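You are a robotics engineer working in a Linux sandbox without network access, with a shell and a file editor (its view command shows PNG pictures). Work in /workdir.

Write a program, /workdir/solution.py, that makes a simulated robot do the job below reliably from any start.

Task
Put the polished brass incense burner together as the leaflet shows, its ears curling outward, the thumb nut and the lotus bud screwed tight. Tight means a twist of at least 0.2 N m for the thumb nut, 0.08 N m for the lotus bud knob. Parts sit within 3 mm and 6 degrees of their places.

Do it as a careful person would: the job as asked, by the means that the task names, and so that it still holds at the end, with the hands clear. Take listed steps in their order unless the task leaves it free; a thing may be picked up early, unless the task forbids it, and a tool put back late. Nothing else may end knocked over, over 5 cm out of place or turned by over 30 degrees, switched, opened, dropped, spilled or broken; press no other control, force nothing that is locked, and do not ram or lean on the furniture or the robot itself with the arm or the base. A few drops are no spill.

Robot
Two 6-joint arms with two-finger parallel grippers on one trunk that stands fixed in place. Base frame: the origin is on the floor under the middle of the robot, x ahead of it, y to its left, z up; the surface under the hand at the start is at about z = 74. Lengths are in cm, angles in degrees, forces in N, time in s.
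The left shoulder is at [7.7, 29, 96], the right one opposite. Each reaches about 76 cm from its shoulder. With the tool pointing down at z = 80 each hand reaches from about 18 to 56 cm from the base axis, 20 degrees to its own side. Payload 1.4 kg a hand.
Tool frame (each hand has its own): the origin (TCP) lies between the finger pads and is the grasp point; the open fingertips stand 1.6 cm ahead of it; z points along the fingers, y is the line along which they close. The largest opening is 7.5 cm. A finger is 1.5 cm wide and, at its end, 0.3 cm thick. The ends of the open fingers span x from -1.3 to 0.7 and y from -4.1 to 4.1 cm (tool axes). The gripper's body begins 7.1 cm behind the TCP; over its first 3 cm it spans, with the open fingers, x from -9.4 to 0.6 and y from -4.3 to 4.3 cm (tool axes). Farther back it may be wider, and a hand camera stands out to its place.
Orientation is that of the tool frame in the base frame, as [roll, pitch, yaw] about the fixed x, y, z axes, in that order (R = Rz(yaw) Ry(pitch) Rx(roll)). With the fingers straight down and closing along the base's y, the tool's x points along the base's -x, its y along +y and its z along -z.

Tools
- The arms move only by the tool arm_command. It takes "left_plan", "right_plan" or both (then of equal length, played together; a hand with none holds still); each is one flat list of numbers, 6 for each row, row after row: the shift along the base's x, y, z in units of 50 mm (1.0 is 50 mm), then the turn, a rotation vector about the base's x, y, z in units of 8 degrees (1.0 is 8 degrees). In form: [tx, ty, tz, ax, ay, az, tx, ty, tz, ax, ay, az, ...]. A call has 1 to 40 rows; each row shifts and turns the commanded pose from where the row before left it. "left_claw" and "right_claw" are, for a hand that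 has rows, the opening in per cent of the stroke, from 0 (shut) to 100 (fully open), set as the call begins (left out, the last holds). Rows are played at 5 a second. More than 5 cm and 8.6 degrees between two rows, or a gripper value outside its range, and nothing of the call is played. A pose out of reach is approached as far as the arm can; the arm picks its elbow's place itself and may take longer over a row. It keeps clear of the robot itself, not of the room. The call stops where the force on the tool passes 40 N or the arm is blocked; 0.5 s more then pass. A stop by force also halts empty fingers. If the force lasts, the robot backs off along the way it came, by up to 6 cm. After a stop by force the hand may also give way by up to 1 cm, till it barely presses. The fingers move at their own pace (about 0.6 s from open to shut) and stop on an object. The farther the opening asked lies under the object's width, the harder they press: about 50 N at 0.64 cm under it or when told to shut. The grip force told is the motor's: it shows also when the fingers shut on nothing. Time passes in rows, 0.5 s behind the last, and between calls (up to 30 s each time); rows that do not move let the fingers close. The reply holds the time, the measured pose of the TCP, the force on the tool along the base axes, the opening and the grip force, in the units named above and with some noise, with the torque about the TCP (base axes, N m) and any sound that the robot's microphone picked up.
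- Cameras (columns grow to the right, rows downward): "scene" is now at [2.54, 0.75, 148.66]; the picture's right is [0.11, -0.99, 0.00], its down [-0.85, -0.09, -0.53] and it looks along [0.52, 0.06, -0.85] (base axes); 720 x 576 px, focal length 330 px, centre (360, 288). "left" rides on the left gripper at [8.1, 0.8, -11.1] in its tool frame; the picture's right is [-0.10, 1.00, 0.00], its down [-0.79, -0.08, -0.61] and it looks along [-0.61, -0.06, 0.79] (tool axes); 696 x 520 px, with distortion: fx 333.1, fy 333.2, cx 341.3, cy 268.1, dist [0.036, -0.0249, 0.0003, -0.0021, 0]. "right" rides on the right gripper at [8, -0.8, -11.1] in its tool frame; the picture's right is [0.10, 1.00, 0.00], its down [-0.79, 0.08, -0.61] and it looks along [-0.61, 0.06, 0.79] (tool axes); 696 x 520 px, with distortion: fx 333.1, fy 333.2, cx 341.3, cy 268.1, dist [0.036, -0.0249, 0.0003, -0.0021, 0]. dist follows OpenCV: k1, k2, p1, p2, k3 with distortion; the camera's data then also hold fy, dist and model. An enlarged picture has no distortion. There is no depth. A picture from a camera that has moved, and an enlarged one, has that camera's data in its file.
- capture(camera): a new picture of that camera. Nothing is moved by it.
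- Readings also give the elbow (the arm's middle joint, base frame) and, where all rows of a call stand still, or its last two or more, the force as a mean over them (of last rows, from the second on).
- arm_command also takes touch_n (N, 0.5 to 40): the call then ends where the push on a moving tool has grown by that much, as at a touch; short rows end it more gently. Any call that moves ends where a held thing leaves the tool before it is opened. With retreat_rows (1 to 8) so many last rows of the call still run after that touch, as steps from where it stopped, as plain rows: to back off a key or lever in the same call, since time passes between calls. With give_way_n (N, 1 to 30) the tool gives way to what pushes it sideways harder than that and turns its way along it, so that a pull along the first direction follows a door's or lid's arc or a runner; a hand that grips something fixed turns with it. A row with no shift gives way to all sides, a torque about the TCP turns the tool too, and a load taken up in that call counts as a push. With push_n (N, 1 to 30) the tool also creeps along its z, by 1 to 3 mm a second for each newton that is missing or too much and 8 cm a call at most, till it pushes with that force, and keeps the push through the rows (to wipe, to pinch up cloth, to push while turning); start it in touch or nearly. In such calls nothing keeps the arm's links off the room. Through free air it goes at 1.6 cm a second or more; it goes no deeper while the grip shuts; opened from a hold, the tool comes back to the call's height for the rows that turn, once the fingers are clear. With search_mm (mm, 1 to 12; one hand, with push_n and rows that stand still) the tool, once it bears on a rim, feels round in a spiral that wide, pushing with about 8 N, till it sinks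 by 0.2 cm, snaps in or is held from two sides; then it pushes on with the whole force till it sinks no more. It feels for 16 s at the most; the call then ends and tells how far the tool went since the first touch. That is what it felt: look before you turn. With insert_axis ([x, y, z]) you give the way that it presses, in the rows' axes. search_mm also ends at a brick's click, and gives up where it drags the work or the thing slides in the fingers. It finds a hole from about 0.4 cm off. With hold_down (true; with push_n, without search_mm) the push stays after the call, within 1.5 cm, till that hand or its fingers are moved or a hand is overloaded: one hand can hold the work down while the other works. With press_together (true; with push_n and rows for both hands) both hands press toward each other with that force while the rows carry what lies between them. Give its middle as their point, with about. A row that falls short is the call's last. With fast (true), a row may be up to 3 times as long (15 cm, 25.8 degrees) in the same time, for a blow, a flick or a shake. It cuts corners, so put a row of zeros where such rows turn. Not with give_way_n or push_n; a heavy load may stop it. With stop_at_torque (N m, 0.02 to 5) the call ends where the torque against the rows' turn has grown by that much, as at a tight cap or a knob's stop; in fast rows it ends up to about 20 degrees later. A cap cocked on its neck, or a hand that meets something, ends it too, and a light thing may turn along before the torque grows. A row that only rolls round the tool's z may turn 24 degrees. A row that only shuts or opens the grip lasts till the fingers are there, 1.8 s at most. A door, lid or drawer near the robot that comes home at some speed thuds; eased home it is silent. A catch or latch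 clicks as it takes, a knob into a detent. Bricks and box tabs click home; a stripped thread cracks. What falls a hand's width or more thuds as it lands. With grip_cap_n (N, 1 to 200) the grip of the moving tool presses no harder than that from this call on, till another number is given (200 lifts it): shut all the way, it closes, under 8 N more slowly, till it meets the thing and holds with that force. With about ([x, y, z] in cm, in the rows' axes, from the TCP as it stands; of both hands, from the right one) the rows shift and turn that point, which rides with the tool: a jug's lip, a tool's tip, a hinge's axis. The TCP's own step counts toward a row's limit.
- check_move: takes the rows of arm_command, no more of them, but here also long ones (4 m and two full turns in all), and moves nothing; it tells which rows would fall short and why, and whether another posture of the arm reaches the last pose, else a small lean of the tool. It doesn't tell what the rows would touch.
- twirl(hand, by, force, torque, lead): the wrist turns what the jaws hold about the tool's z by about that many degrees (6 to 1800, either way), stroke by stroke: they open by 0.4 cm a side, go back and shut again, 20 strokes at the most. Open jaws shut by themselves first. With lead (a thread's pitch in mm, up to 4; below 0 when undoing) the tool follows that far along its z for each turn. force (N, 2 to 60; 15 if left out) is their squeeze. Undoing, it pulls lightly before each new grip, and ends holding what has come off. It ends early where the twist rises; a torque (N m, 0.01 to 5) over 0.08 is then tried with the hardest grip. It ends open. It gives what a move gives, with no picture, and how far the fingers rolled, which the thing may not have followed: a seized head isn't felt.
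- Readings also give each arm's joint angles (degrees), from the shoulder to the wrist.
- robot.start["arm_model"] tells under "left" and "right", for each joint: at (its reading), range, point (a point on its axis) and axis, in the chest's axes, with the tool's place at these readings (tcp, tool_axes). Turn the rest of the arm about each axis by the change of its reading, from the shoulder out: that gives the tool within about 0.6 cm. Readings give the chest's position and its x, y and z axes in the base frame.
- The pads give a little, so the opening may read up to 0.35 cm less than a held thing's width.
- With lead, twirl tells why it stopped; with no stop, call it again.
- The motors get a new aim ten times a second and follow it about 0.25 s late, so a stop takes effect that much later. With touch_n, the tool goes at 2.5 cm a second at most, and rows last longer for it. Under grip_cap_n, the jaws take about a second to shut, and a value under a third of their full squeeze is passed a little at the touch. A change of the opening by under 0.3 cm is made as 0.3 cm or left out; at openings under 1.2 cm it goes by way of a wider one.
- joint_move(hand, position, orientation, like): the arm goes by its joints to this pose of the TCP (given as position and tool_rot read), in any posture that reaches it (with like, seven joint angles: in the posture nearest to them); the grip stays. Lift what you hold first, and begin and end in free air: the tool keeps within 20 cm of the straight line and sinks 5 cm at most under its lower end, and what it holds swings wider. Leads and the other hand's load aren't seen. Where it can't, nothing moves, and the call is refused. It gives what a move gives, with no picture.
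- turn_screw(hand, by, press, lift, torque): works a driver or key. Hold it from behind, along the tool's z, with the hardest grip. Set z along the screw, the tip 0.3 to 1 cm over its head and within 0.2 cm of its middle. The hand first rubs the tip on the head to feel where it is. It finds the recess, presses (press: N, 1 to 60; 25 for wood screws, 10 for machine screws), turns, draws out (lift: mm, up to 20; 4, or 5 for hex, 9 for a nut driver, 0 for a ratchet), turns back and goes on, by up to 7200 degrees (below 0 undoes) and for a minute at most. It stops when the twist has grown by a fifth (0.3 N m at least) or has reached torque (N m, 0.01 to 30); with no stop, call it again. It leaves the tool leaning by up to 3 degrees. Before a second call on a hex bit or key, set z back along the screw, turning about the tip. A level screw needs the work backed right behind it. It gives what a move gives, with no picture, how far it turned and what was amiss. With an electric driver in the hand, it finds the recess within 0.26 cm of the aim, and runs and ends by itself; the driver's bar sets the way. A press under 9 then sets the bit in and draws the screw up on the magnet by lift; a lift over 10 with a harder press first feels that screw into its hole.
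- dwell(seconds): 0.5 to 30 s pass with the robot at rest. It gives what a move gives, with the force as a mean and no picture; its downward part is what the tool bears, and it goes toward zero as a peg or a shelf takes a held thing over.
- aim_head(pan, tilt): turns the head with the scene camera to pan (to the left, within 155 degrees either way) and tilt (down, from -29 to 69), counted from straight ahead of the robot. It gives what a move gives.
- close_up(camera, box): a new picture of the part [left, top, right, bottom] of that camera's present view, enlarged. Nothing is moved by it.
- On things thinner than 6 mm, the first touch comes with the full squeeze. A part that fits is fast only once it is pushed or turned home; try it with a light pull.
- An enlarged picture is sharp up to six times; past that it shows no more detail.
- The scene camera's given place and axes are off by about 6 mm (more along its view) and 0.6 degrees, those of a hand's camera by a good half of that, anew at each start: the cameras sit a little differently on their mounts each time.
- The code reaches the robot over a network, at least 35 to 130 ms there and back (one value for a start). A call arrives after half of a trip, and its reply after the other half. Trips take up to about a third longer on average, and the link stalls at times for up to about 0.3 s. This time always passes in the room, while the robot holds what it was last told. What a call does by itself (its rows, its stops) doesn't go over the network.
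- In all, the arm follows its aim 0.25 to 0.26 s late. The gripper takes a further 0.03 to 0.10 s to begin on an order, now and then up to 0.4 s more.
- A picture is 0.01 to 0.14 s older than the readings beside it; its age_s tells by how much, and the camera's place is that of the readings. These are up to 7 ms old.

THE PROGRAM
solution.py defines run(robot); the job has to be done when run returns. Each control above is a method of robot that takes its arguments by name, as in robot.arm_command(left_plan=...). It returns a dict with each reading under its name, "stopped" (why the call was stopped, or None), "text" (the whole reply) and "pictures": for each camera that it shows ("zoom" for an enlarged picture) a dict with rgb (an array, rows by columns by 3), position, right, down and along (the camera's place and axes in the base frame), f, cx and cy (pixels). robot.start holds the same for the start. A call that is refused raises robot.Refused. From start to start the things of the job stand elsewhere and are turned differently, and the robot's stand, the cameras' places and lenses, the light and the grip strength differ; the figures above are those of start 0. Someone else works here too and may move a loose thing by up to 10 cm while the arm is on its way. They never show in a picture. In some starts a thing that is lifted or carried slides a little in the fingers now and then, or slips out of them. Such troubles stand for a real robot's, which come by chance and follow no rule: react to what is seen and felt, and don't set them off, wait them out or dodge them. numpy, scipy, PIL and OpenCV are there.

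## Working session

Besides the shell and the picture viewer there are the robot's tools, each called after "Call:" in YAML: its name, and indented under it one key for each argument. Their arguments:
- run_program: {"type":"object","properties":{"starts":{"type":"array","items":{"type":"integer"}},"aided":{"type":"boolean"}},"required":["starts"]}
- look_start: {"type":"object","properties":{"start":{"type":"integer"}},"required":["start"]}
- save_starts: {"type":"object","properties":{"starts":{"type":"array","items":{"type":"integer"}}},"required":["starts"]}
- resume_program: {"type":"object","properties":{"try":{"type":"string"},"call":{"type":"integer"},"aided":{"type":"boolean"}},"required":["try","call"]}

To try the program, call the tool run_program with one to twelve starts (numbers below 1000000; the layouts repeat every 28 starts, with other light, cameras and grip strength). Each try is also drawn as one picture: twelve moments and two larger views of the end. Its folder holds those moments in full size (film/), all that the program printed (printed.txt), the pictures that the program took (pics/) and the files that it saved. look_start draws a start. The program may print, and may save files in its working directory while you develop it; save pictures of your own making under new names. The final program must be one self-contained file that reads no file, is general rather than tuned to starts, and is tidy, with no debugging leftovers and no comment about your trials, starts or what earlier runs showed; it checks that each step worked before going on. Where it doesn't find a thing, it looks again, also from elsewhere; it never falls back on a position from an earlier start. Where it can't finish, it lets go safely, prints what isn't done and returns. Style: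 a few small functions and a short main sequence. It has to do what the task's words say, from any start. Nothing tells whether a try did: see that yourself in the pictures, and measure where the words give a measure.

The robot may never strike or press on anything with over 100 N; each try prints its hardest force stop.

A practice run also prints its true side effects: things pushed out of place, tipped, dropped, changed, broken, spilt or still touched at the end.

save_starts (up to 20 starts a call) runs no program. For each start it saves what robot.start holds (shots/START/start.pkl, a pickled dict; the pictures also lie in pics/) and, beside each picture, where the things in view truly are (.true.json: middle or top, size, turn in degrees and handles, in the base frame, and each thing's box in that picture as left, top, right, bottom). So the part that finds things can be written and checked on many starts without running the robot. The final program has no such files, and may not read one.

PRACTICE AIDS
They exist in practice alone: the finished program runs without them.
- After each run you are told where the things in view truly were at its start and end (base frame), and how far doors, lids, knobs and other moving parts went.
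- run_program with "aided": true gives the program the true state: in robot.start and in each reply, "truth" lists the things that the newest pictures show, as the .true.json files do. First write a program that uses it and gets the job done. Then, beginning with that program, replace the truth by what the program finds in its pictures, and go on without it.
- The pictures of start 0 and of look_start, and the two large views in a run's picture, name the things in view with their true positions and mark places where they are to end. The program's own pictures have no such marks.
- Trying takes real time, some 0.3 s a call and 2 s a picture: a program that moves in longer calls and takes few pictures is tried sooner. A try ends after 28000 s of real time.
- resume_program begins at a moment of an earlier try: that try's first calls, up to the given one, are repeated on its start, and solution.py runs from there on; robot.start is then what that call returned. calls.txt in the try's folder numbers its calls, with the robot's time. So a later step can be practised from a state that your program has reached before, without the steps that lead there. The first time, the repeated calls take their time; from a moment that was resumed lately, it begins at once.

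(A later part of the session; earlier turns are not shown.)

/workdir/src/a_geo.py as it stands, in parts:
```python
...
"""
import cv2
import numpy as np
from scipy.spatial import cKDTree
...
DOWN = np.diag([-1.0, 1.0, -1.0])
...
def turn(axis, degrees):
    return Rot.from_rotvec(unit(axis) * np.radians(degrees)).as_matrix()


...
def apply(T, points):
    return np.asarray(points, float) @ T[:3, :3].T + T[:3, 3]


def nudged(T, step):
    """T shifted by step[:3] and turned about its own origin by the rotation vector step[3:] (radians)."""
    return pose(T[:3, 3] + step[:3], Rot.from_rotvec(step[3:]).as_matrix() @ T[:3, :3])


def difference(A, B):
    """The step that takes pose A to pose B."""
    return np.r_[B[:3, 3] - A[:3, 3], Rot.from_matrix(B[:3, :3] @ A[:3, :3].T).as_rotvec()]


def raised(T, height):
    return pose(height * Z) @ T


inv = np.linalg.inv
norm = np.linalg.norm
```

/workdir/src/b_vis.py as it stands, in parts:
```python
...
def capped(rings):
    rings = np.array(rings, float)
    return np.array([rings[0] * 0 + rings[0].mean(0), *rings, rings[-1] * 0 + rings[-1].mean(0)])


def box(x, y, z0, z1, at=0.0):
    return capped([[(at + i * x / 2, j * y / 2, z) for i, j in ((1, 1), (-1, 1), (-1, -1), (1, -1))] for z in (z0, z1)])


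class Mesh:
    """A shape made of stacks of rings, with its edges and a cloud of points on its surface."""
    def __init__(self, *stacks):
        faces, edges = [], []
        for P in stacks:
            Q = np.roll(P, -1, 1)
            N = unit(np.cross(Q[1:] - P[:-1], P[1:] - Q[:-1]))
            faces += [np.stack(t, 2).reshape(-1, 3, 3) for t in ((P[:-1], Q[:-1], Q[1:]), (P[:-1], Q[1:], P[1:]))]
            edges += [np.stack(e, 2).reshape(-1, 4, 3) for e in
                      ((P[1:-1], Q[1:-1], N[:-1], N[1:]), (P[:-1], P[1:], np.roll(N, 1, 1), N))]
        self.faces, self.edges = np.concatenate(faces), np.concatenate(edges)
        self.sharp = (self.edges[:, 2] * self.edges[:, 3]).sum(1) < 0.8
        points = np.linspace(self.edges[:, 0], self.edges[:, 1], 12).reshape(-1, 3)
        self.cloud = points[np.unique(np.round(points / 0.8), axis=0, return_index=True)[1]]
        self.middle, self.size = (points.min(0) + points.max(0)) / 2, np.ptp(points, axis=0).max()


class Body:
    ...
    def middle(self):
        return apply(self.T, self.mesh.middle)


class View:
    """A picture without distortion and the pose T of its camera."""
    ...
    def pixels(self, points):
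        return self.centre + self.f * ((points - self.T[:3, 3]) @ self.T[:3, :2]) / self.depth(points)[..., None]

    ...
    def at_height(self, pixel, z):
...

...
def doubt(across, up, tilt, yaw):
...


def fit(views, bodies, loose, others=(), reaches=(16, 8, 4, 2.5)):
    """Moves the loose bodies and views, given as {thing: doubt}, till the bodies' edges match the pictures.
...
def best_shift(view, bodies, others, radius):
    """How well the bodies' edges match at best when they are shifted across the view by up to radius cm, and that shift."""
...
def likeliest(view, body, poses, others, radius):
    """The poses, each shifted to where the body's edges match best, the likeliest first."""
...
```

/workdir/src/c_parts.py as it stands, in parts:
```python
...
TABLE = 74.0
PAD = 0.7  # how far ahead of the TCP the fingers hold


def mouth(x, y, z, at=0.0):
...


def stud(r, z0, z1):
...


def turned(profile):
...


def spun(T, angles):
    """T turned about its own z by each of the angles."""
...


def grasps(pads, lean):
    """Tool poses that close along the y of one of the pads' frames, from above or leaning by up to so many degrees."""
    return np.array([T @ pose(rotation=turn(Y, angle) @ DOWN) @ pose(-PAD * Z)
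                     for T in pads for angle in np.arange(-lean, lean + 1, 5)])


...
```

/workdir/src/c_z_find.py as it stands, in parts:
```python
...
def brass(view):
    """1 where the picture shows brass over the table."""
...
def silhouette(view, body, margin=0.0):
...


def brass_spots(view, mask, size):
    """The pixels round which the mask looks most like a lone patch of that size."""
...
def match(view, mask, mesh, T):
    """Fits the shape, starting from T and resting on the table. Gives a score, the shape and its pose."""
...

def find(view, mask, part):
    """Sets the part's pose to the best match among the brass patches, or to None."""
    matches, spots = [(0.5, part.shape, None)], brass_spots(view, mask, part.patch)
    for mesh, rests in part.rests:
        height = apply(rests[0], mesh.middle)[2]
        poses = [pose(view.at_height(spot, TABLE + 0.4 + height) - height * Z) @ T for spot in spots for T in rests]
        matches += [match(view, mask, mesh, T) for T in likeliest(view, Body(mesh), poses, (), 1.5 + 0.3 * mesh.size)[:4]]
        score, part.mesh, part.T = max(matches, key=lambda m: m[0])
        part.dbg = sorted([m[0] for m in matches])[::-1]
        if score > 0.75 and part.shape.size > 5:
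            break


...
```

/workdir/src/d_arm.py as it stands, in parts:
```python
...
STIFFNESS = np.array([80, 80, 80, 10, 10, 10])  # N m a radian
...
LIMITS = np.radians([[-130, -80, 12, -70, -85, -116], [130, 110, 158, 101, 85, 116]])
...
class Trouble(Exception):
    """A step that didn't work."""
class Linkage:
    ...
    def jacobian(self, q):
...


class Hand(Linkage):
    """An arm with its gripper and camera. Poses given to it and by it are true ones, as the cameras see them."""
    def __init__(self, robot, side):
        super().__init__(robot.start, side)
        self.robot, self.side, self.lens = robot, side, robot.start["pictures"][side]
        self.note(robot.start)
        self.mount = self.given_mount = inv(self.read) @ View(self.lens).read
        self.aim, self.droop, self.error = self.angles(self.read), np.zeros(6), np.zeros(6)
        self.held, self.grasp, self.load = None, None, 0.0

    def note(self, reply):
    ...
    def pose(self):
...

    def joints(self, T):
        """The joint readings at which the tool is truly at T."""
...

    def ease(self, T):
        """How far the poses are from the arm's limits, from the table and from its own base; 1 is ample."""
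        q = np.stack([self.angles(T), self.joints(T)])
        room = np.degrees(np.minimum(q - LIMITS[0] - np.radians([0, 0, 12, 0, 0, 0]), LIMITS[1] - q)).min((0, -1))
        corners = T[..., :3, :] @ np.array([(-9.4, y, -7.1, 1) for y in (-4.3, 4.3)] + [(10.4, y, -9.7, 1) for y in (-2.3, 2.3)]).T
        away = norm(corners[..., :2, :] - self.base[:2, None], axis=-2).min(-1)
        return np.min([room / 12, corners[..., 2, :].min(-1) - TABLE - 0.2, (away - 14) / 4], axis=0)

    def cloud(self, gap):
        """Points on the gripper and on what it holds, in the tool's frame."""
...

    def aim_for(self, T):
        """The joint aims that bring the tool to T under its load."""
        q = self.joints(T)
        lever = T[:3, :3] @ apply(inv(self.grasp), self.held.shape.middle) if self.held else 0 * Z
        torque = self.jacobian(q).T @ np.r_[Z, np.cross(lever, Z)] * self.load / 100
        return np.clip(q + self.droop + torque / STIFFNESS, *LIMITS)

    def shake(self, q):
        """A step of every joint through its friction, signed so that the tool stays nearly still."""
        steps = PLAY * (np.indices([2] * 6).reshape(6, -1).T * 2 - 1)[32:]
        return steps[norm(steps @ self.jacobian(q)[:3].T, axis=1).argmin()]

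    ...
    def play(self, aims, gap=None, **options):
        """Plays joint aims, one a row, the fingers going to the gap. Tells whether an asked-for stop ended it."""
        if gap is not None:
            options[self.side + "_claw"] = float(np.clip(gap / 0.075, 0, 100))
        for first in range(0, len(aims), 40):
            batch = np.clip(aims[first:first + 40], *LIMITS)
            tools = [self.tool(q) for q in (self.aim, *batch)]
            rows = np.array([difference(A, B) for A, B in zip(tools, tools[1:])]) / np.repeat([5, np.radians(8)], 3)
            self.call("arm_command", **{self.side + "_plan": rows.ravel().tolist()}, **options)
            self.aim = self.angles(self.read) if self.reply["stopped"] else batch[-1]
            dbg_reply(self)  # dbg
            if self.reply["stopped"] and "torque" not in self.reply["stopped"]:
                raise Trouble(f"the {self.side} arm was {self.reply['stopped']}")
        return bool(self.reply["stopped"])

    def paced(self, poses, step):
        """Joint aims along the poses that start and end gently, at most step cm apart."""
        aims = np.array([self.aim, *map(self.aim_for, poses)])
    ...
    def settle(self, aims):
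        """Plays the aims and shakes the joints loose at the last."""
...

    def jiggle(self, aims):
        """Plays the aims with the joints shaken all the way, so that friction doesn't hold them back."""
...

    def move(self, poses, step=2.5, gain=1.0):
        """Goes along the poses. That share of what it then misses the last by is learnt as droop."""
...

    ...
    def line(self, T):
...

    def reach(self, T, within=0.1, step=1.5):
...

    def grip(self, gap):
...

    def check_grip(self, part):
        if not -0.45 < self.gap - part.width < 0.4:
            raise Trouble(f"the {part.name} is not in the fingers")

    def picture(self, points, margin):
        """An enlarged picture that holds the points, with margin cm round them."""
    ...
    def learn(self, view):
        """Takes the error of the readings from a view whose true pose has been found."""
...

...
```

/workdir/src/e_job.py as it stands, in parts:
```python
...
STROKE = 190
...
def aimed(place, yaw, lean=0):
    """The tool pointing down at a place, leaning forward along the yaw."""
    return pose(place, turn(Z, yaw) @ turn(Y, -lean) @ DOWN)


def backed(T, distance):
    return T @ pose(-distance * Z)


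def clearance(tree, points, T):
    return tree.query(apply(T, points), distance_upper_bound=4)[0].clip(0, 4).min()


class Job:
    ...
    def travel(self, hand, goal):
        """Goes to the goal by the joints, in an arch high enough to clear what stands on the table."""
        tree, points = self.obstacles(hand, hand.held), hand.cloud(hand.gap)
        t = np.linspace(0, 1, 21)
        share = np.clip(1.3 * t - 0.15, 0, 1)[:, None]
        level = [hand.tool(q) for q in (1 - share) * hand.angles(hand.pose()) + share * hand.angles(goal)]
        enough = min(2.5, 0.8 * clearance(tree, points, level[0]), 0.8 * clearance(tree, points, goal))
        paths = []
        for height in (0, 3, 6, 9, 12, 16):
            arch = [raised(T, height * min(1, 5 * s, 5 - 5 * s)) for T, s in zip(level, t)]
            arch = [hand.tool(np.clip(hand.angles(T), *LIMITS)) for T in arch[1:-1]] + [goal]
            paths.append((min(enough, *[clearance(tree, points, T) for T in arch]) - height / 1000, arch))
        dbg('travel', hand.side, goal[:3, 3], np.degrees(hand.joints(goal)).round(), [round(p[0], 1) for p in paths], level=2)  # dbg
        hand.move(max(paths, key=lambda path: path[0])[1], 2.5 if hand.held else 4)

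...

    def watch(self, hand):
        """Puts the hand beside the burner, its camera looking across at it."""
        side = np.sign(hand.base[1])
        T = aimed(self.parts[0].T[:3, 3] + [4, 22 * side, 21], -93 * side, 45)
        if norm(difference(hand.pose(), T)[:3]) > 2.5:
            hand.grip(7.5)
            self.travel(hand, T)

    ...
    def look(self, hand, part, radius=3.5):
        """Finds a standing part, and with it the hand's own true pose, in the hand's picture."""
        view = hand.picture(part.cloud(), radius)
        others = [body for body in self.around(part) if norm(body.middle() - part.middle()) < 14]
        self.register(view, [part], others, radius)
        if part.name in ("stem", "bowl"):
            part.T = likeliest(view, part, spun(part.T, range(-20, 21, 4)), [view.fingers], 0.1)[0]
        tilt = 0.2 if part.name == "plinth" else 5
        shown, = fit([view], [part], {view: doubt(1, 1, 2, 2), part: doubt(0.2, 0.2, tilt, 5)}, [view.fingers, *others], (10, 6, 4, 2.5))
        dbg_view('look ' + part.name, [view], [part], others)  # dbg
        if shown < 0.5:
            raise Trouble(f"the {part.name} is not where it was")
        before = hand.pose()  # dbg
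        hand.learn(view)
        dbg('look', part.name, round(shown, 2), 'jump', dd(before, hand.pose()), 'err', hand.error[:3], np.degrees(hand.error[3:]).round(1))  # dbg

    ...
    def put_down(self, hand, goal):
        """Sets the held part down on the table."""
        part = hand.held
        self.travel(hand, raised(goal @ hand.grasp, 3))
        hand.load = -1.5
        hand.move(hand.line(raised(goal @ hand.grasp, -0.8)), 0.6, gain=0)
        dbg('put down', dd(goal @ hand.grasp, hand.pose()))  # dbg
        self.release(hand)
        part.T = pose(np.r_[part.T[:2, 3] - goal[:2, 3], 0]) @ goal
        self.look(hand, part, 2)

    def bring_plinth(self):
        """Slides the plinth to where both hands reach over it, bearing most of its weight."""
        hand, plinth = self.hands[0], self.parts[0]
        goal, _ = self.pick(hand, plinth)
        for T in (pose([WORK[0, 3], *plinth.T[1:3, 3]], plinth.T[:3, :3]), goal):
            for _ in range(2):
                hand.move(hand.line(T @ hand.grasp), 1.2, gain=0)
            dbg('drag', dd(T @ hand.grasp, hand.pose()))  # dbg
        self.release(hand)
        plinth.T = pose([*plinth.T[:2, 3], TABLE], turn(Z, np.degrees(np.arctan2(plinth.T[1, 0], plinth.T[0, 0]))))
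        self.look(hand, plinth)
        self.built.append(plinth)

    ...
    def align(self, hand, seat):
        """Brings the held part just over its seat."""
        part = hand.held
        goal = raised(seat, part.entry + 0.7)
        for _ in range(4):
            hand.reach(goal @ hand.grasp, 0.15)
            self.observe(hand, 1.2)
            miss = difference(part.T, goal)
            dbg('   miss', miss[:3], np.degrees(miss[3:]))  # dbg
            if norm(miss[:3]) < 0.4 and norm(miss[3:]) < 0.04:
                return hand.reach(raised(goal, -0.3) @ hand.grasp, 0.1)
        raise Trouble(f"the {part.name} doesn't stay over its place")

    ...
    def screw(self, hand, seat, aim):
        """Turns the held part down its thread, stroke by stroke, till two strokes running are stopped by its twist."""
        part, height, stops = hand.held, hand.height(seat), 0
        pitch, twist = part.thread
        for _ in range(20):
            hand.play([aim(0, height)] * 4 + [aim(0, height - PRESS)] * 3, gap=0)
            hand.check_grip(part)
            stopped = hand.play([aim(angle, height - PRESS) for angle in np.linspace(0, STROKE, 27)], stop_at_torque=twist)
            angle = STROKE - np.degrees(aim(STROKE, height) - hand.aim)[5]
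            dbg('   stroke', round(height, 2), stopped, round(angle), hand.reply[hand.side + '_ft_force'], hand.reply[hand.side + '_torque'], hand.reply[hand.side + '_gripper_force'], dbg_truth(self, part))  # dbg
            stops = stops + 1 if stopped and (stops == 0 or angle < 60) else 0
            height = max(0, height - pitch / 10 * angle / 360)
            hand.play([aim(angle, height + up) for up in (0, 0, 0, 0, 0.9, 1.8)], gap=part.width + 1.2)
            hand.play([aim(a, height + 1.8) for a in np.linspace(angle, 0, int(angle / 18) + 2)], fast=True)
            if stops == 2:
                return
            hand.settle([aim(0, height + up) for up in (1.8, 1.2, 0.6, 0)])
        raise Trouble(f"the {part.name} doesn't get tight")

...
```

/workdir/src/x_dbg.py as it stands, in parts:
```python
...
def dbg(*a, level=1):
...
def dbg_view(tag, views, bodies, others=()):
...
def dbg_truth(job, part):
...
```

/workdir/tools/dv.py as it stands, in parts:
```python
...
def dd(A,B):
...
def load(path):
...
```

View /workdir/v/bud.png

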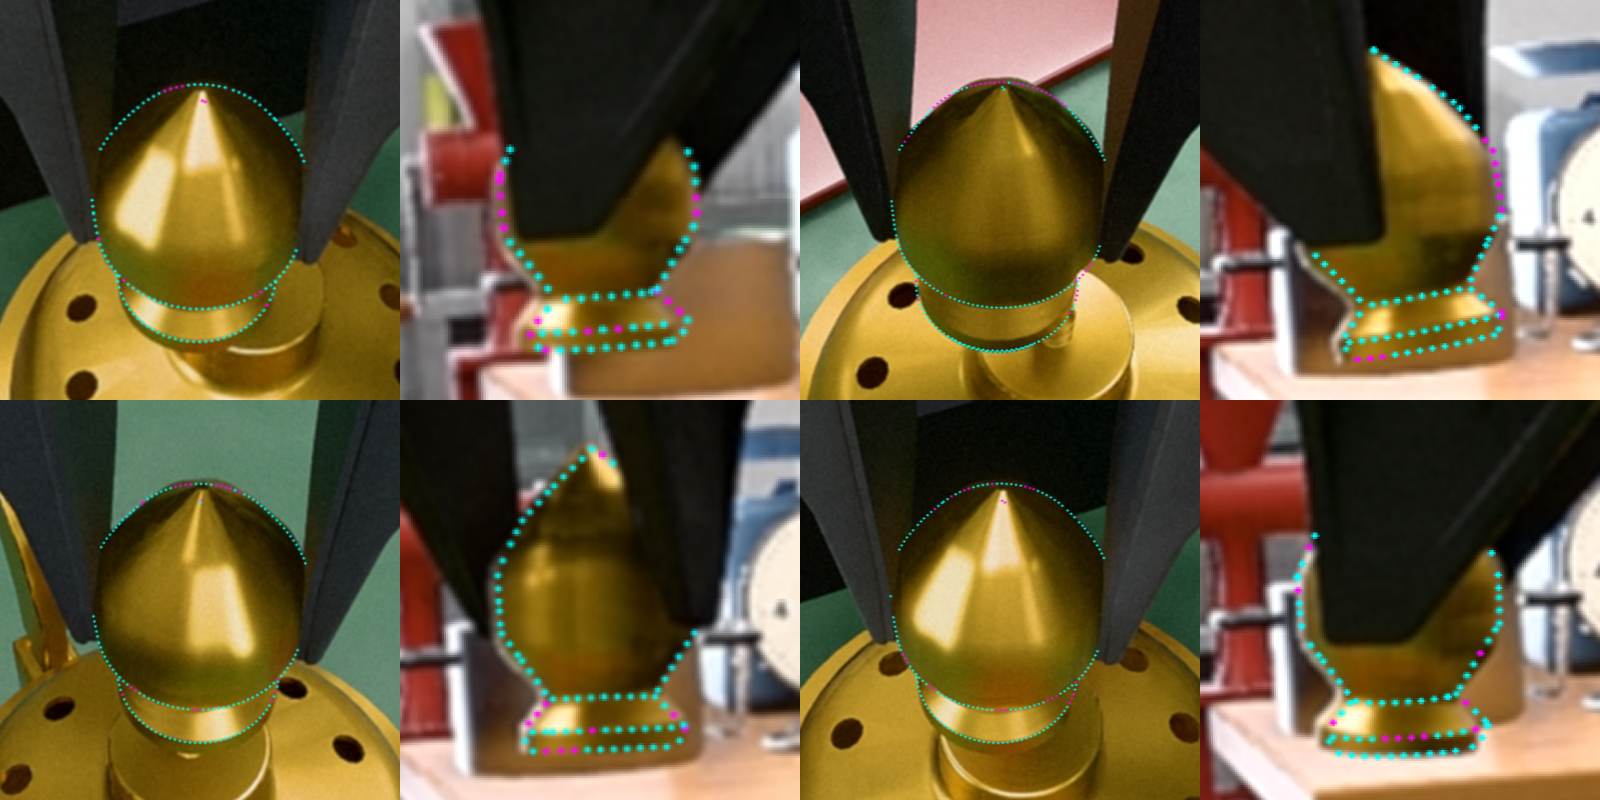

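```bash
cd /workdir; cp -r src src_v3; python3 - <<'E'
s=open('src/c_parts.py').read()
a=s.index('def grasps(')
s=s[:a]+'''def grasps(pads, leans):
    """Tool poses that close along the y of one of the pads' frames, leaning from its z by each of the angles."""
    return [T @ pose(rotation=turn(Y, angle) @ DOWN) @ pose(-PAD * Z) for T in pads for angle in leans]


def within(degrees, of=0):
    return range(of - degrees, of + degrees + 1, 5)


def resting(mesh, rotation, yaws):
    """Poses in which the shape, turned so, rests on z = 0 with its middle over the origin."""
    points = mesh.faces.reshape(-1, 3) @ rotation.T
    T = pose(-np.r_[(rotation @ mesh.middle)[:2], points[:, 2].min()], rotation)
    return [pose(rotation=turn(Z, yaw)) @ T for yaw in yaws]


class Part(Body):
    """weight: N. width: across the grip. symmetry: the turns about its z that leave it alike. rests: the ways it may be
    found, as (shape, rotation, yaws). lays: the rotations it can be set down in. seat: its pose on its base, and entry:
    how far above that it meets the base. twist (N m) and press (N): what screws it tight."""

    def __init__(self, name, shape, weight, width, holds, symmetry, rests, lays, base=None, seat=None, entry=0, twist=0, press=0):
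        super().__init__(shape)
        self.name, self.shape, self.weight, self.width, self.grasps = name, shape, weight, width, np.array(holds)
        self.symmetry, self.rests, self.lays = symmetry, rests, lays
        self.base, self.seat, self.entry, self.twist, self.press = base, seat, entry, twist, press


ROUND, HALF, BOTH, ANY = range(0, 360, 15), range(0, 180, 15), (0, 180), (0,)
UP, LEANING, LYING, OVER = (turn(Y, angle) for angle in (0, 8, 88, 180))
FINGER = np.array([[(x1, y1, z), (x0, y1, z), (x0, y0, z), (x1, y0, z)] for z, x0, x1, y0, y1 in (
    (-5.7, -9.0, 0.52, 0.37, 2.6), (-3.27, -4.82, 0.55, 0.2, 1.6), (-1.57, -3.12, 0.62, 0.06, 0.78),
    (-0.07, -1.91, 0.56, 0, 0.5), (1.45, -0.58, 0.54, 0, 0.27))])
HOLDER = apply(pose(rotation=turn(Y, -3)), box(2.54, 2.32, 0, 1.8))


def fingers(gap):
    finger = FINGER + gap / 2 * Y
    return [capped(finger), capped(finger[:, ::-1] * [1, -1, 1])]


def make_plinth():
    """Held by its post."""
    shape = Mesh(box(13.95, 9.87, 0, 1.3), box(11.48, 7.61, 1.3, 2.02), box(1.18, 0.62, 2.02, 8.05), stud(0.29, 8.05, 10.04))
    return Part("plinth", shape, 14, 1.2, grasps(spun(pose(5.5 * Z), (90, 270)), within(35)), BOTH, [(shape, UP, HALF)], [])


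def make_stem(plinth):
    """Held by its upper flange."""
    shape = Mesh(turned([(2.7, 0), (2.7, 0.4), (1.73, 1.5), (1.73, 2.68), (1.34, 2.9), (1.34, 3.5), (2.1, 3.72), (2.1, 4)]),
                 mouth(1.27, 0.77, 4))
    rests = [(shape, UP, HALF), (shape, turn(Y, 81), ROUND), (shape, OVER, ANY)]
    return Part("stem", shape, 3.6, 4.2, grasps(spun(pose(3.75 * Z), HALF), within(135)), BOTH, rests, [UP, turn(Y, 81)],
                plinth, pose(2.07 * Z), 7.97)


def make_bowl(plinth):
    """Held by its rim."""
    profile = [(2.2, 0), (3.58, 0.5), (4.59, 1.08), (5.21, 1.75), (5.73, 2.35), (5.9, 2.95), (5.86, 3.55), (5.57, 4.15), (4.96, 4.73),
               (4.64, 5.12), (4.75, 6.6), (4.37, 6.6), (4.45, 5.18), (5.2, 4.1), (5.45, 3.1), (5, 2), (3.9, 1.2), (1.33, 0.9), (1.33, 2.48)]
    shape = Mesh(turned(profile), mouth(1.2, 0.72, 2.48), *[box(1.8, 1.17, 2.57, 4.75, x) for x in (-6.5, 6.5)],
                 *[mouth(1.08, 0.62, 4.75, x) for x in (-6.7, 6.7)])
    pads = [T for around in spun(pose(), HALF) for T in spun(around @ pose([0, 4.5, 6.3]), BOTH)]
    rests = [(shape, UP, HALF), *[(shape, turn(turn(Z, angle) @ X, 18), HALF) for angle in range(0, 360, 60)]]
    return Part("bowl", shape, 9, 0.5, grasps(pads, within(50)), BOTH, rests, [UP], plinth, pose(6.05 * Z), 4.0)


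def make_nut(bowl):
    """Held by its knurled head."""
    shape = Mesh(turned([(0.78, 0), (0.78, 1.46), (1.36, 1.46), (1.345, 2.86), (0.8, 2.94)]))
    holds = grasps([pose(2.5 * Z)], within(120)) + grasps([pose(1.8 * Z)], within(55, 180))
    rests = [(shape, UP, ANY), (shape, LYING, ROUND), (shape, OVER, ANY)]
    return Part("thumb nut", shape, 1, 2.8, holds, ROUND, rests, [LEANING, LYING], bowl, pose(2.45 * Z), 1.45, 0.26, LIGHT)


def make_ear(name, bowl):
    """Held between its back and the underside of its curl, which are parallel; with the very fingertips if it lies flat."""
    outline = [((-0.72, 2.0), (0.69, 2.0)), ((-0.72, 3.56), (0.79, 3.42)), ((0.07, 5.71), (1.32, 4.88)),
               ((1.72, 7.1), (2.19, 5.49)), ((2.83, 6.89), (2.77, 5.21)), ((3.1, 6.52), (3.24, 5.65))]
    stacks = [capped([[(a, 0.28, b), (c, 0.28, d), (c, -0.28, d), (a, -0.28, b)] for (c, d), (a, b) in outline]),
              box(0.82, 0.56, 0, 2.0, -0.04)]
    shape, pads, flat = Mesh(*stacks), spun(pose([2.2, 0, 6.15], turn(Y, 49)), (90, 270)), [turn(X, 90), turn(X, -90)]
    holds = grasps(pads, within(45)) + [backed(T, 0.8) for T in grasps(pads, [*within(40, -90), *within(40, 90)])]
    rests = [(Mesh(*stacks, HOLDER), turn(Y, 3), ROUND), *[(shape, rotation, ROUND) for rotation in flat]]
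    return Part(name, shape, 0.5, 2.1, holds, ANY, rests, flat, bowl, pose([6.72, 0, 2.97]), 1.8)


def make_lid(bowl):
    """Held by its boss."""
    shape = Mesh(turned([(4.26, 0), (4.26, 0.7), (4.87, 0.7), (4.88, 0.96), (4.36, 1.11), (4.19, 1.7), (4.03, 2.1), (3.78, 2.4),
                         (3.22, 2.7), (2.38, 3.0), (1.62, 3.3), (1.3, 3.44), (1.27, 4.78)]), stud(0.25, 4.78, 5.67))
    return Part("lid", shape, 3.3, 2.6, grasps([pose(4.45 * Z)], within(45)), ROUND, [(shape, UP, ANY)], [UP], bowl, pose(5.9 * Z), 0.7)


def make_bud(lid):
    """Held by its belly, and pressed hard while it is tightened, or the lid would turn along."""
    shape = Mesh(turned([(1.09, 0), (1.1, 0.25), (0.72, 0.68), (1.08, 1.25), (1.31, 1.6), (1.35, 2), (1.33, 2.4), (1.2, 2.7),
                         (0.97, 3.1), (0.58, 3.5), (0.02, 4)]))
    rests = [(shape, UP, ANY), (shape, LYING, ROUND)]
    return Part("lotus bud", shape, 1.1, 2.7, grasps([pose(2.05 * Z)], within(135)), ROUND, rests, [LEANING, LYING],
                lid, pose(4.78 * Z), 0.9, 0.12, 14)


def burner():
    """The parts, in the order of the leaflet."""
    plinth = make_plinth()
    bowl = make_bowl(plinth)
    lid = make_lid(bowl)
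    return [plinth, make_stem(plinth), bowl, make_nut(bowl), make_ear("first ear", bowl), make_ear("second ear", bowl), lid, make_bud(lid)]
'''
s=s.replace("PAD = 0.7  # how far ahead of the TCP the fingers hold\n","PAD = 0.7  # how far ahead of the TCP the fingers hold\nLIGHT = 4  # N, the push that lets a thread take\n")
open('src/c_parts.py','w').write(s)

s=open('src/a_geo.py').read()
s=s.replace('''

inv = np''','''

def backed(T, distance):
    return T @ pose(-distance * Z)


inv = np''').replace("import cv2\n","from collections import namedtuple\n\nimport cv2\n")
open('src/a_geo.py','w').write(s)

s=open('src/b_vis.py').read()
s=s.replace("        faces, edges = [], []\n        for P in stacks:","        self.stacks, faces, edges = stacks, [], []\n        for P in stacks:")
s=s.replace("        self.middle, self.size = (points.min(0) + points.max(0)) / 2, np.ptp(points, axis=0).max()\n","        self.middle, extent = (points.min(0) + points.max(0)) / 2, np.ptp(points, axis=0)\n        self.size, self.breadth = extent.max(), max(extent[:2].min(), 2.5)\n")
open('src/b_vis.py','w').write(s)

s=open('src/c_z_find.py').read()
a=s.index('def find(')
s=s[:a]+'''def find(view, mask, rests):
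    """The shape and pose, of the ways a thing may rest, that best match a brass patch. The pose is None if none does."""
    matches, spots = [(0.5, rests[0][0], None)], brass_spots(view, mask, rests[0][0].breadth)
    for mesh, rotation, yaws in rests:
        lying = resting(mesh, rotation, yaws)
        height = apply(lying[0], mesh.middle)[2]
        poses = [pose(view.at_height(spot, TABLE + 0.4 + height) - height * Z) @ T for spot in spots for T in lying]
        matches += [match(view, mask, mesh, T) for T in likeliest(view, Body(mesh), poses, (), 1.5 + 0.3 * mesh.size)[:4]]
        score, mesh, T = max(matches, key=lambda m: m[0])
        if score > 0.75 and rests[-1][0].size > 5:
            break
    dbg('find', np.round(sorted([m[0] for m in matches])[::-1][:3], 2), level=2)  # dbg
    if T is not None:
        mask[silhouette(view, Body(mesh, T), 0.4)] = 0
    return mesh, T


def head_view(robot):
    """The table in two enlarged pictures of the head camera, side by side."""
    robot.aim_head(pan=0, tilt=58)
    whole = View(robot.capture(camera="scene")["pictures"]["scene"])
    (left, top), (right, _) = whole.pixels(np.array([(80, 72, TABLE), (45, -50, TABLE)])).astype(int)
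    half = (right - left) // 2
    halves = [robot.close_up(camera="scene", box=[int(v) for v in (u, top, u + half, top + 0.8 * half)])["pictures"]["zoom"]
              for u in (left, left + half)]
    return View({**halves[0], "rgb": np.hstack([picture["rgb"] for picture in halves])})


def bare_spots(view):
    """Places where the view shows the bare green table."""
    hue, saturation, _ = cv2.split(cv2.cvtColor(view.rgb, cv2.COLOR_RGB2HSV))
    bare = cv2.erode(np.uint8((hue > 75) & (hue < 200) & (saturation > 0.1)), np.ones((9, 9), np.uint8))
    ring = 3 * np.array([turn(Z, angle) @ X for angle in ROUND] + [0 * X])
    return [p for p in np.mgrid[26:48:5, -50:51:5, TABLE:TABLE + 1].reshape(3, -1).T
            if bare[tuple(np.clip(view.pixels(p + ring), 0, view.size - 1).astype(int).T[::-1])].all()]
'''
open('src/c_z_find.py','w').write(s)

s=open('src/d_arm.py').read()
s=s.replace("corners[..., 2, :].min(-1) - TABLE - 0.2","corners[..., 2, :].min(-1) - TABLE - 0.7")
a=s.index("    def aim_for("); b=s.index("    def shake(")
s=s[:a]+'''    def bearing(self, T, grasp, load):
        """What the joint aims need on top to bear a load (N) that hangs from the held part."""
        lever = T[:3, :3] @ apply(inv(grasp), self.held.shape.middle)
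        return self.jacobian(self.joints(T)).T @ np.r_[Z, np.cross(lever, Z)] * load / 100 / STIFFNESS

    def aim_for(self, T):
        """The joint aims that bring the tool to T under its load."""
        return np.clip(self.joints(T) + self.droop + (self.bearing(T, self.grasp, self.load) if self.held else 0), *LIMITS)

'''+s[b:]
s=s.replace('''        for first in range(0, len(aims), 40):
            batch = np.clip(aims[first:first + 40], *LIMITS)
''','''        path = [self.aim]
        for q in np.clip(aims, *LIMITS):
            step = norm(difference(self.tool(path[-1]), self.tool(q)).reshape(2, 3), axis=1) / [4.5, np.radians(8.2)]
            path += list(np.linspace(path[-1], q, int(step.max() / (3 if "fast" in options else 1)) + 2)[1:])
        for first in range(1, len(path), 40):
            batch = path[first:first + 40]
''')
s=s.replace('''            if self.reply["stopped"] and "torque" not in self.reply["stopped"]:
                raise Trouble(f"the {self.side} arm was {self.reply['stopped']}")
        return bool(self.reply["stopped"])
''','''            if self.reply["stopped"] and "torque" not in self.reply["stopped"]:
                raise Trouble(f"the {self.side} arm was {self.reply['stopped']}")
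            if self.reply["stopped"]:
                return True
        return False
''')
s=s.replace('''    def check_grip(self, part):
        if not -0.45 < self.gap - part.width < 0.4:
            raise Trouble(f"the {part.name} is not in the fingers")
''','''    def holds(self, part):
        return -0.45 < self.gap - part.width < 0.4 and self.reply[self.side + "_gripper_force"] > 10

    def check_grip(self, part):
        if not self.holds(part):
            raise Trouble(f"the {part.name} is not in the fingers")

    def take(self, part, grasp):
        self.held, self.grasp, self.load, self.empty_droop = part, grasp, part.weight, self.droop.copy()

    def unload(self):
        self.held, self.load, self.droop = None, 0.0, self.empty_droop
''')
s=s.replace("        self.held, self.grasp, self.load = None, None, 0.0\n","        self.held, self.grasp, self.load, self.empty_droop = None, None, 0.0, np.zeros(6)\n")
open('src/d_arm.py','w').write(s)
E
cat > src/e_plan.py <<'E'


# Planning grasps

Plan = namedtuple("Plan", "merit effort regrips hand start grasp goal")


def clearance(tree, points, T):
    return tree.query(apply(T, points), distance_upper_bound=4)[0].clip(0, 4).min()


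def opening(part):
    return part.width + 2.2


def handiness(hand, part, poses, back, up):
    """How easily the hand holds the part at each pose (rows) by each grasp (columns), also when it has drawn back
    and up by so much. 1 is ample, below 0 it can't."""
    tools = poses[:, None] @ part.grasps
    foot = (poses[:, 2, :3] @ part.mesh.cloud.T).min(1) + poses[:, 2, 3]
    corners = np.concatenate(fingers(opening(part))).reshape(-1, 3)
    merit = np.minimum(1.2, 4 * ((tools[..., 2, :3] @ corners.T).min(-1) + tools[..., 2, 3] - foot[:, None]))
    merit[(tools[..., 2, 2] > 0) | (norm(tools[..., :3, 3] - hand.base, axis=-1) > 78)] = -1
    for T in (tools, raised(backed(tools, back), up)):
        if (merit > 0).any():
            merit[merit > 0] = np.minimum(merit[merit > 0], hand.ease(T[merit > 0]))
    return merit


def seat_handiness(hand, part, seats):
    """The same at the seats, where a part that is screwed is held from straight above, at the start of a stroke."""
    merit = handiness(hand, part, seats, 0, part.entry + 2)
    if part.twist:
        roll = hand.joints((seats[:, None] @ part.grasps).reshape(-1, 4, 4))[:, 5].reshape(merit.shape)
        merit[(part.grasps[:, 2, 2] > -0.999) | (np.abs(np.degrees(roll) + STROKE / 2) > 8)] = -1
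    return merit


def roomiest(tree, points, tools, merit, effort, ample):
    """Of the tool poses, the best in merit less effort, once its clearance counts too. Gives (merit, effort, index)."""
    best = (-1, 9, 0)
    for i in np.argsort(effort - merit):
        if merit[i] > max(0, best[0] - best[1] + effort[i]):
            best = max(best, (min(merit[i], clearance(tree, points, tools[i]) / ample), effort[i], i), key=lambda b: b[0] - b[1])
    return best


def best_grasp(hand, part, tree, goals, worth, regrips):
    """The hand's best plan to take the part to one of the goals, given their worth for each grasp."""
    starts = np.array(spun(part.T, part.symmetry))
    first = handiness(hand, part, starts, 5.5, 0)
    wide, narrow = hand.cloud(opening(part)), hand.cloud(part.width + 0.8)
    best, bound = Plan(-1, 0, regrips, hand, None, None, None), np.minimum(first.max(0), worth.max(0))
    leaning = 0.2 * (part.grasps[:, 2, 2] + 1)
    for j in np.argsort(leaning - bound)[:300]:
        if bound[j] > max(0, best.merit - best.effort + leaning[j]):
            picks, ends = starts @ part.grasps[j], goals @ part.grasps[j]
            a = roomiest(tree, wide, picks, first[:, j], 0.1 * np.abs(hand.joints(picks) - hand.aim).sum(1), 1.5)
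            b = roomiest(tree, narrow[narrow[:, 2] < -0.5], ends, worth[:, j], 0.05 * np.abs(hand.joints(ends)[:, 4:]).sum(1), 1)
            plan = Plan(min(a[0], b[0]), a[1] + b[1] + leaning[j], regrips, hand, starts[a[2]], part.grasps[j], goals[b[2]])
            if plan.merit > 0 and (best.grasp is None or plan.merit - plan.effort > best.merit - best.effort):
                best = plan
    return best


def lay_downs(part, tree, spots):
    """Poses on bare table in which the part can be set down."""
    rests = [T for rotation in part.lays for T in resting(part.shape, rotation, range(0, 360, 20))]
    return np.array([pose(spot) @ T for spot in spots if tree.query(spot)[0] > 5 + part.shape.size / 2 for T in rests])


def best_plan(part, hands, free, tree, seats, spots):
    """The next grasp for one of the free hands. It takes the part to a seat or, where that is too awkward,
    to a place on the table from which either hand gets it there with the fewest new grips."""
    worth = {hand: seat_handiness(hand, part, seats) for hand in hands}
    plans = [best_grasp(hand, part, tree, seats, worth[hand], 0) for hand in free]
    places = lay_downs(part, tree, spots)
    if max(plan.merit for plan in plans) < 0.45 and len(places):
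        holds = {hand: handiness(hand, part, places, 5.5, 0) for hand in hands}
        for regrips in (1, 2, 3):
            value = np.max([np.minimum(holds[hand], worth[hand].max(0)).max(1) for hand in hands], axis=0)
            worth = {hand: np.minimum(holds[hand], value[:, None]) for hand in hands}
            plans += [best_grasp(hand, part, tree, places, worth[hand], regrips) for hand in free]
            if max(plan.merit for plan in plans) > 0.6:
                break
    plan = max(plans, key=lambda p: min(p.merit, 0.7) - 0.25 * p.regrips - 0.3 * p.effort - 9 * (p.grasp is None))
    dbg('plan', part.name, [round(float(p.merit), 2) for p in plans], plan.hand.side, plan.regrips, None if plan.grasp is None else (np.degrees(plan.hand.joints(plan.start @ plan.grasp)).round(), np.degrees(plan.hand.joints(plan.goal @ plan.grasp)).round(), plan.goal[:3, 3], plan.goal[:3, 2]))  # dbg
    if plan.grasp is None:
        raise Trouble(f"the {part.name} can't be reached")
    return plan
E
git mv 2>/dev/null; rm src/e_job.py
cat > src/f_job.py <<'E'


# The job

WORK = pose([27.8, -5.3, TABLE], turn(Z, 117))  # the plinth's pose at which the hands reach every seat


def aimed(place, yaw, lean=0):
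    """The tool pointing down at a place, leaning forward along the yaw."""
    return pose(place, turn(Z, yaw) @ turn(Y, -lean) @ DOWN)


def levelled(T, height):
    return pose([*T[:2, 3], height], turn(Z, np.degrees(np.arctan2(T[1, 0], T[0, 0]))))


def register(view, bodies, others, radius):
    """Finds a hand view's true pose from bodies whose places are known. Gives the best share of a body's edges seen."""
    start, tries = view.T, []
    for depth in (-0.6, -0.3, 0, 0.3, 0.6):
        view.T = pose(depth * radius * start[:3, 2]) @ start
        score, shift = best_shift(view, bodies, [view.fingers, *others], radius)
        tries.append((score, pose(-shift) @ view.T))
    view.T = max(tries, key=lambda t: t[0])[1]
    return max(fit([view], bodies, {view: doubt(1, 1, 3, 3)}, [view.fingers, *others], (20, 12, 6, 3)))


class Job:
    def __init__(self, robot):
        self.robot, self.parts = robot, burner()
        self.hands = [Hand(robot, side) for side in ("left", "right")]
        self.plinth, self.built, self.holders, self.spots = self.parts[0], [], [], []

    def other(self, hand):
        return self.hands[hand is self.hands[0]]

    def around(self, *but):
        return [body for body in self.parts + self.holders if body.T is not None and body not in but]

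    def obstacles(self, but, *points):
        return cKDTree(np.concatenate([np.zeros((1, 3)), *points, *[body.cloud() for body in self.around(but)]]))

    def seats(self, part):
        """The poses that the part may end in."""
        if part is self.plinth:
            return np.array([WORK])
        taken = [p.T[:3, 3] for p in self.built if p.shape.size == part.shape.size]
        seats = [T @ part.seat for T in spun(part.base.T, ROUND if part.symmetry is ROUND else BOTH)]
        return np.array([T for T in seats if all(norm(T[:3, 3] - p) > 3 for p in taken)])

    def plan(self, part, free):
        return best_plan(part, self.hands, free, self.obstacles(part), self.seats(part), self.spots)

    # Moving through the air

    def travel(self, hand, goal):
        """Goes to the goal by the joints, in an arch high enough to clear what stands on the table."""
        other = self.other(hand)
        tree, points = self.obstacles(hand.held, apply(other.pose(), other.cloud(other.gap))), hand.cloud(hand.gap)
        t = np.linspace(0, 1, 21)
        share = np.clip(1.3 * t - 0.15, 0, 1)[:, None]
        level = [hand.tool(q) for q in (1 - share) * hand.angles(hand.pose()) + share * hand.angles(goal)]
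        enough = min(2.5, 0.8 * clearance(tree, points, level[0]), 0.8 * clearance(tree, points, goal))
        paths = []
        for height in (0, 3, 6, 9, 12, 16):
            arch = [raised(T, height * min(1, 5 * s, 5 - 5 * s)) for T, s in zip(level, t)]
            arch = [hand.tool(np.clip(hand.angles(T), *LIMITS)) for T in arch[1:-1]] + [goal]
            room = min(min(clearance(tree, points, T), apply(T, points)[:, 2].min() - TABLE - 0.5) for T in arch[1:-2])
            paths.append((min(enough, room) - height / 1000, arch))
        dbg('travel', hand.side, goal[:3, 3], np.degrees(hand.joints(goal)).round(), [round(float(p[0]), 1) for p in paths], level=2)  # dbg
        hand.move(max(paths, key=lambda path: path[0])[1], 2.5 if hand.held else 4)

    def park(self, hand, elsewhere=False):
        """Takes the hand out of the head's sight of the table."""
        side = np.sign(hand.base[1])
        T = aimed([16, 56 * side, 102], 68 * side) if elsewhere else aimed([26, 44 * side, 98], 30 * side)
        if norm(difference(hand.pose(), T)[:3]) > 6:
            self.travel(hand, T)

    def watch(self, hand):
        """Puts the hand beside the burner, its camera looking across at it."""
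        side = np.sign(hand.base[1])
        T = aimed(self.plinth.T[:3, 3] + [4, 22 * side, 21], -93 * side, 45)
        if norm(difference(hand.pose(), T)[:3]) > 2.5:
            self.travel(hand, T)
            hand.grip(7.5)

    # Seeing

    def survey(self, elsewhere=False):
        """Finds the burner, as far as it is built, and the loose parts from the head."""
        for hand in self.hands:
            self.park(hand, elsewhere)
        view = head_view(self.robot)
        mask, self.spots = brass(view), bare_spots(view)
        if self.built:
            local = [inv(self.plinth.T) @ part.T for part in self.built]
            whole = Mesh(*[apply(T, stack) for T, part in zip(local, self.built) for stack in part.shape.stacks])
            _, found = find(view, mask, [(whole, UP, ROUND)])
            if found is not None:
                found = min(spun(levelled(found, TABLE), BOTH), key=lambda T: norm(difference(T, self.plinth.T)))
                dbg('burner', dd(self.plinth.T, found))  # dbg
                for T, part in zip(local, self.built):
                    part.T = found @ T
        held = [hand.held for hand in self.hands]
        for part in sorted(set(self.parts) - {*self.built, *held}, key=lambda p: (-p.shape.breadth, p.name)):
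            part.mesh, part.T = find(view, mask, part.rests)
        dbg_view('survey', [view], self.around())  # dbg
        dbg('survey', len(self.spots), [(p.name[:6], None if p.T is None else p.middle().round().tolist() + [round(p.T[2, 2], 2)]) for p in self.parts if p not in self.built])  # dbg

    def look(self, hand, part, radius=3.5):
        """Finds a standing part, and with it the hand's own true pose, in the hand's picture."""
        view = hand.picture(part.cloud(), radius)
        others = [body for body in self.around(part) if norm(body.middle() - part.middle()) < 14]
        register(view, [part], others, radius)
        if part.base and part.symmetry is BOTH:
            part.T = likeliest(view, part, spun(part.T, range(-20, 21, 4)), [view.fingers], 0.1)[0]
        loose = {view: doubt(1, 1, 2, 2), part: doubt(0.2, 0.2, 5 if part.base else 0.2, 5)}
        shown, = fit([view], [part], loose, [view.fingers, *others], (10, 6, 4, 2.5))
        dbg_view('look ' + part.name, [view], [part], others)  # dbg
        dbg('look', part.name, round(shown, 2), 'jump', dd(hand.pose(), view.fingers.T), 'part', part.middle(), part.T[:3, 2], dbg_truth(self, part))  # dbg
        if shown < 0.5:
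            raise Trouble(f"the {part.name} is not where it was")
        hand.learn(view)

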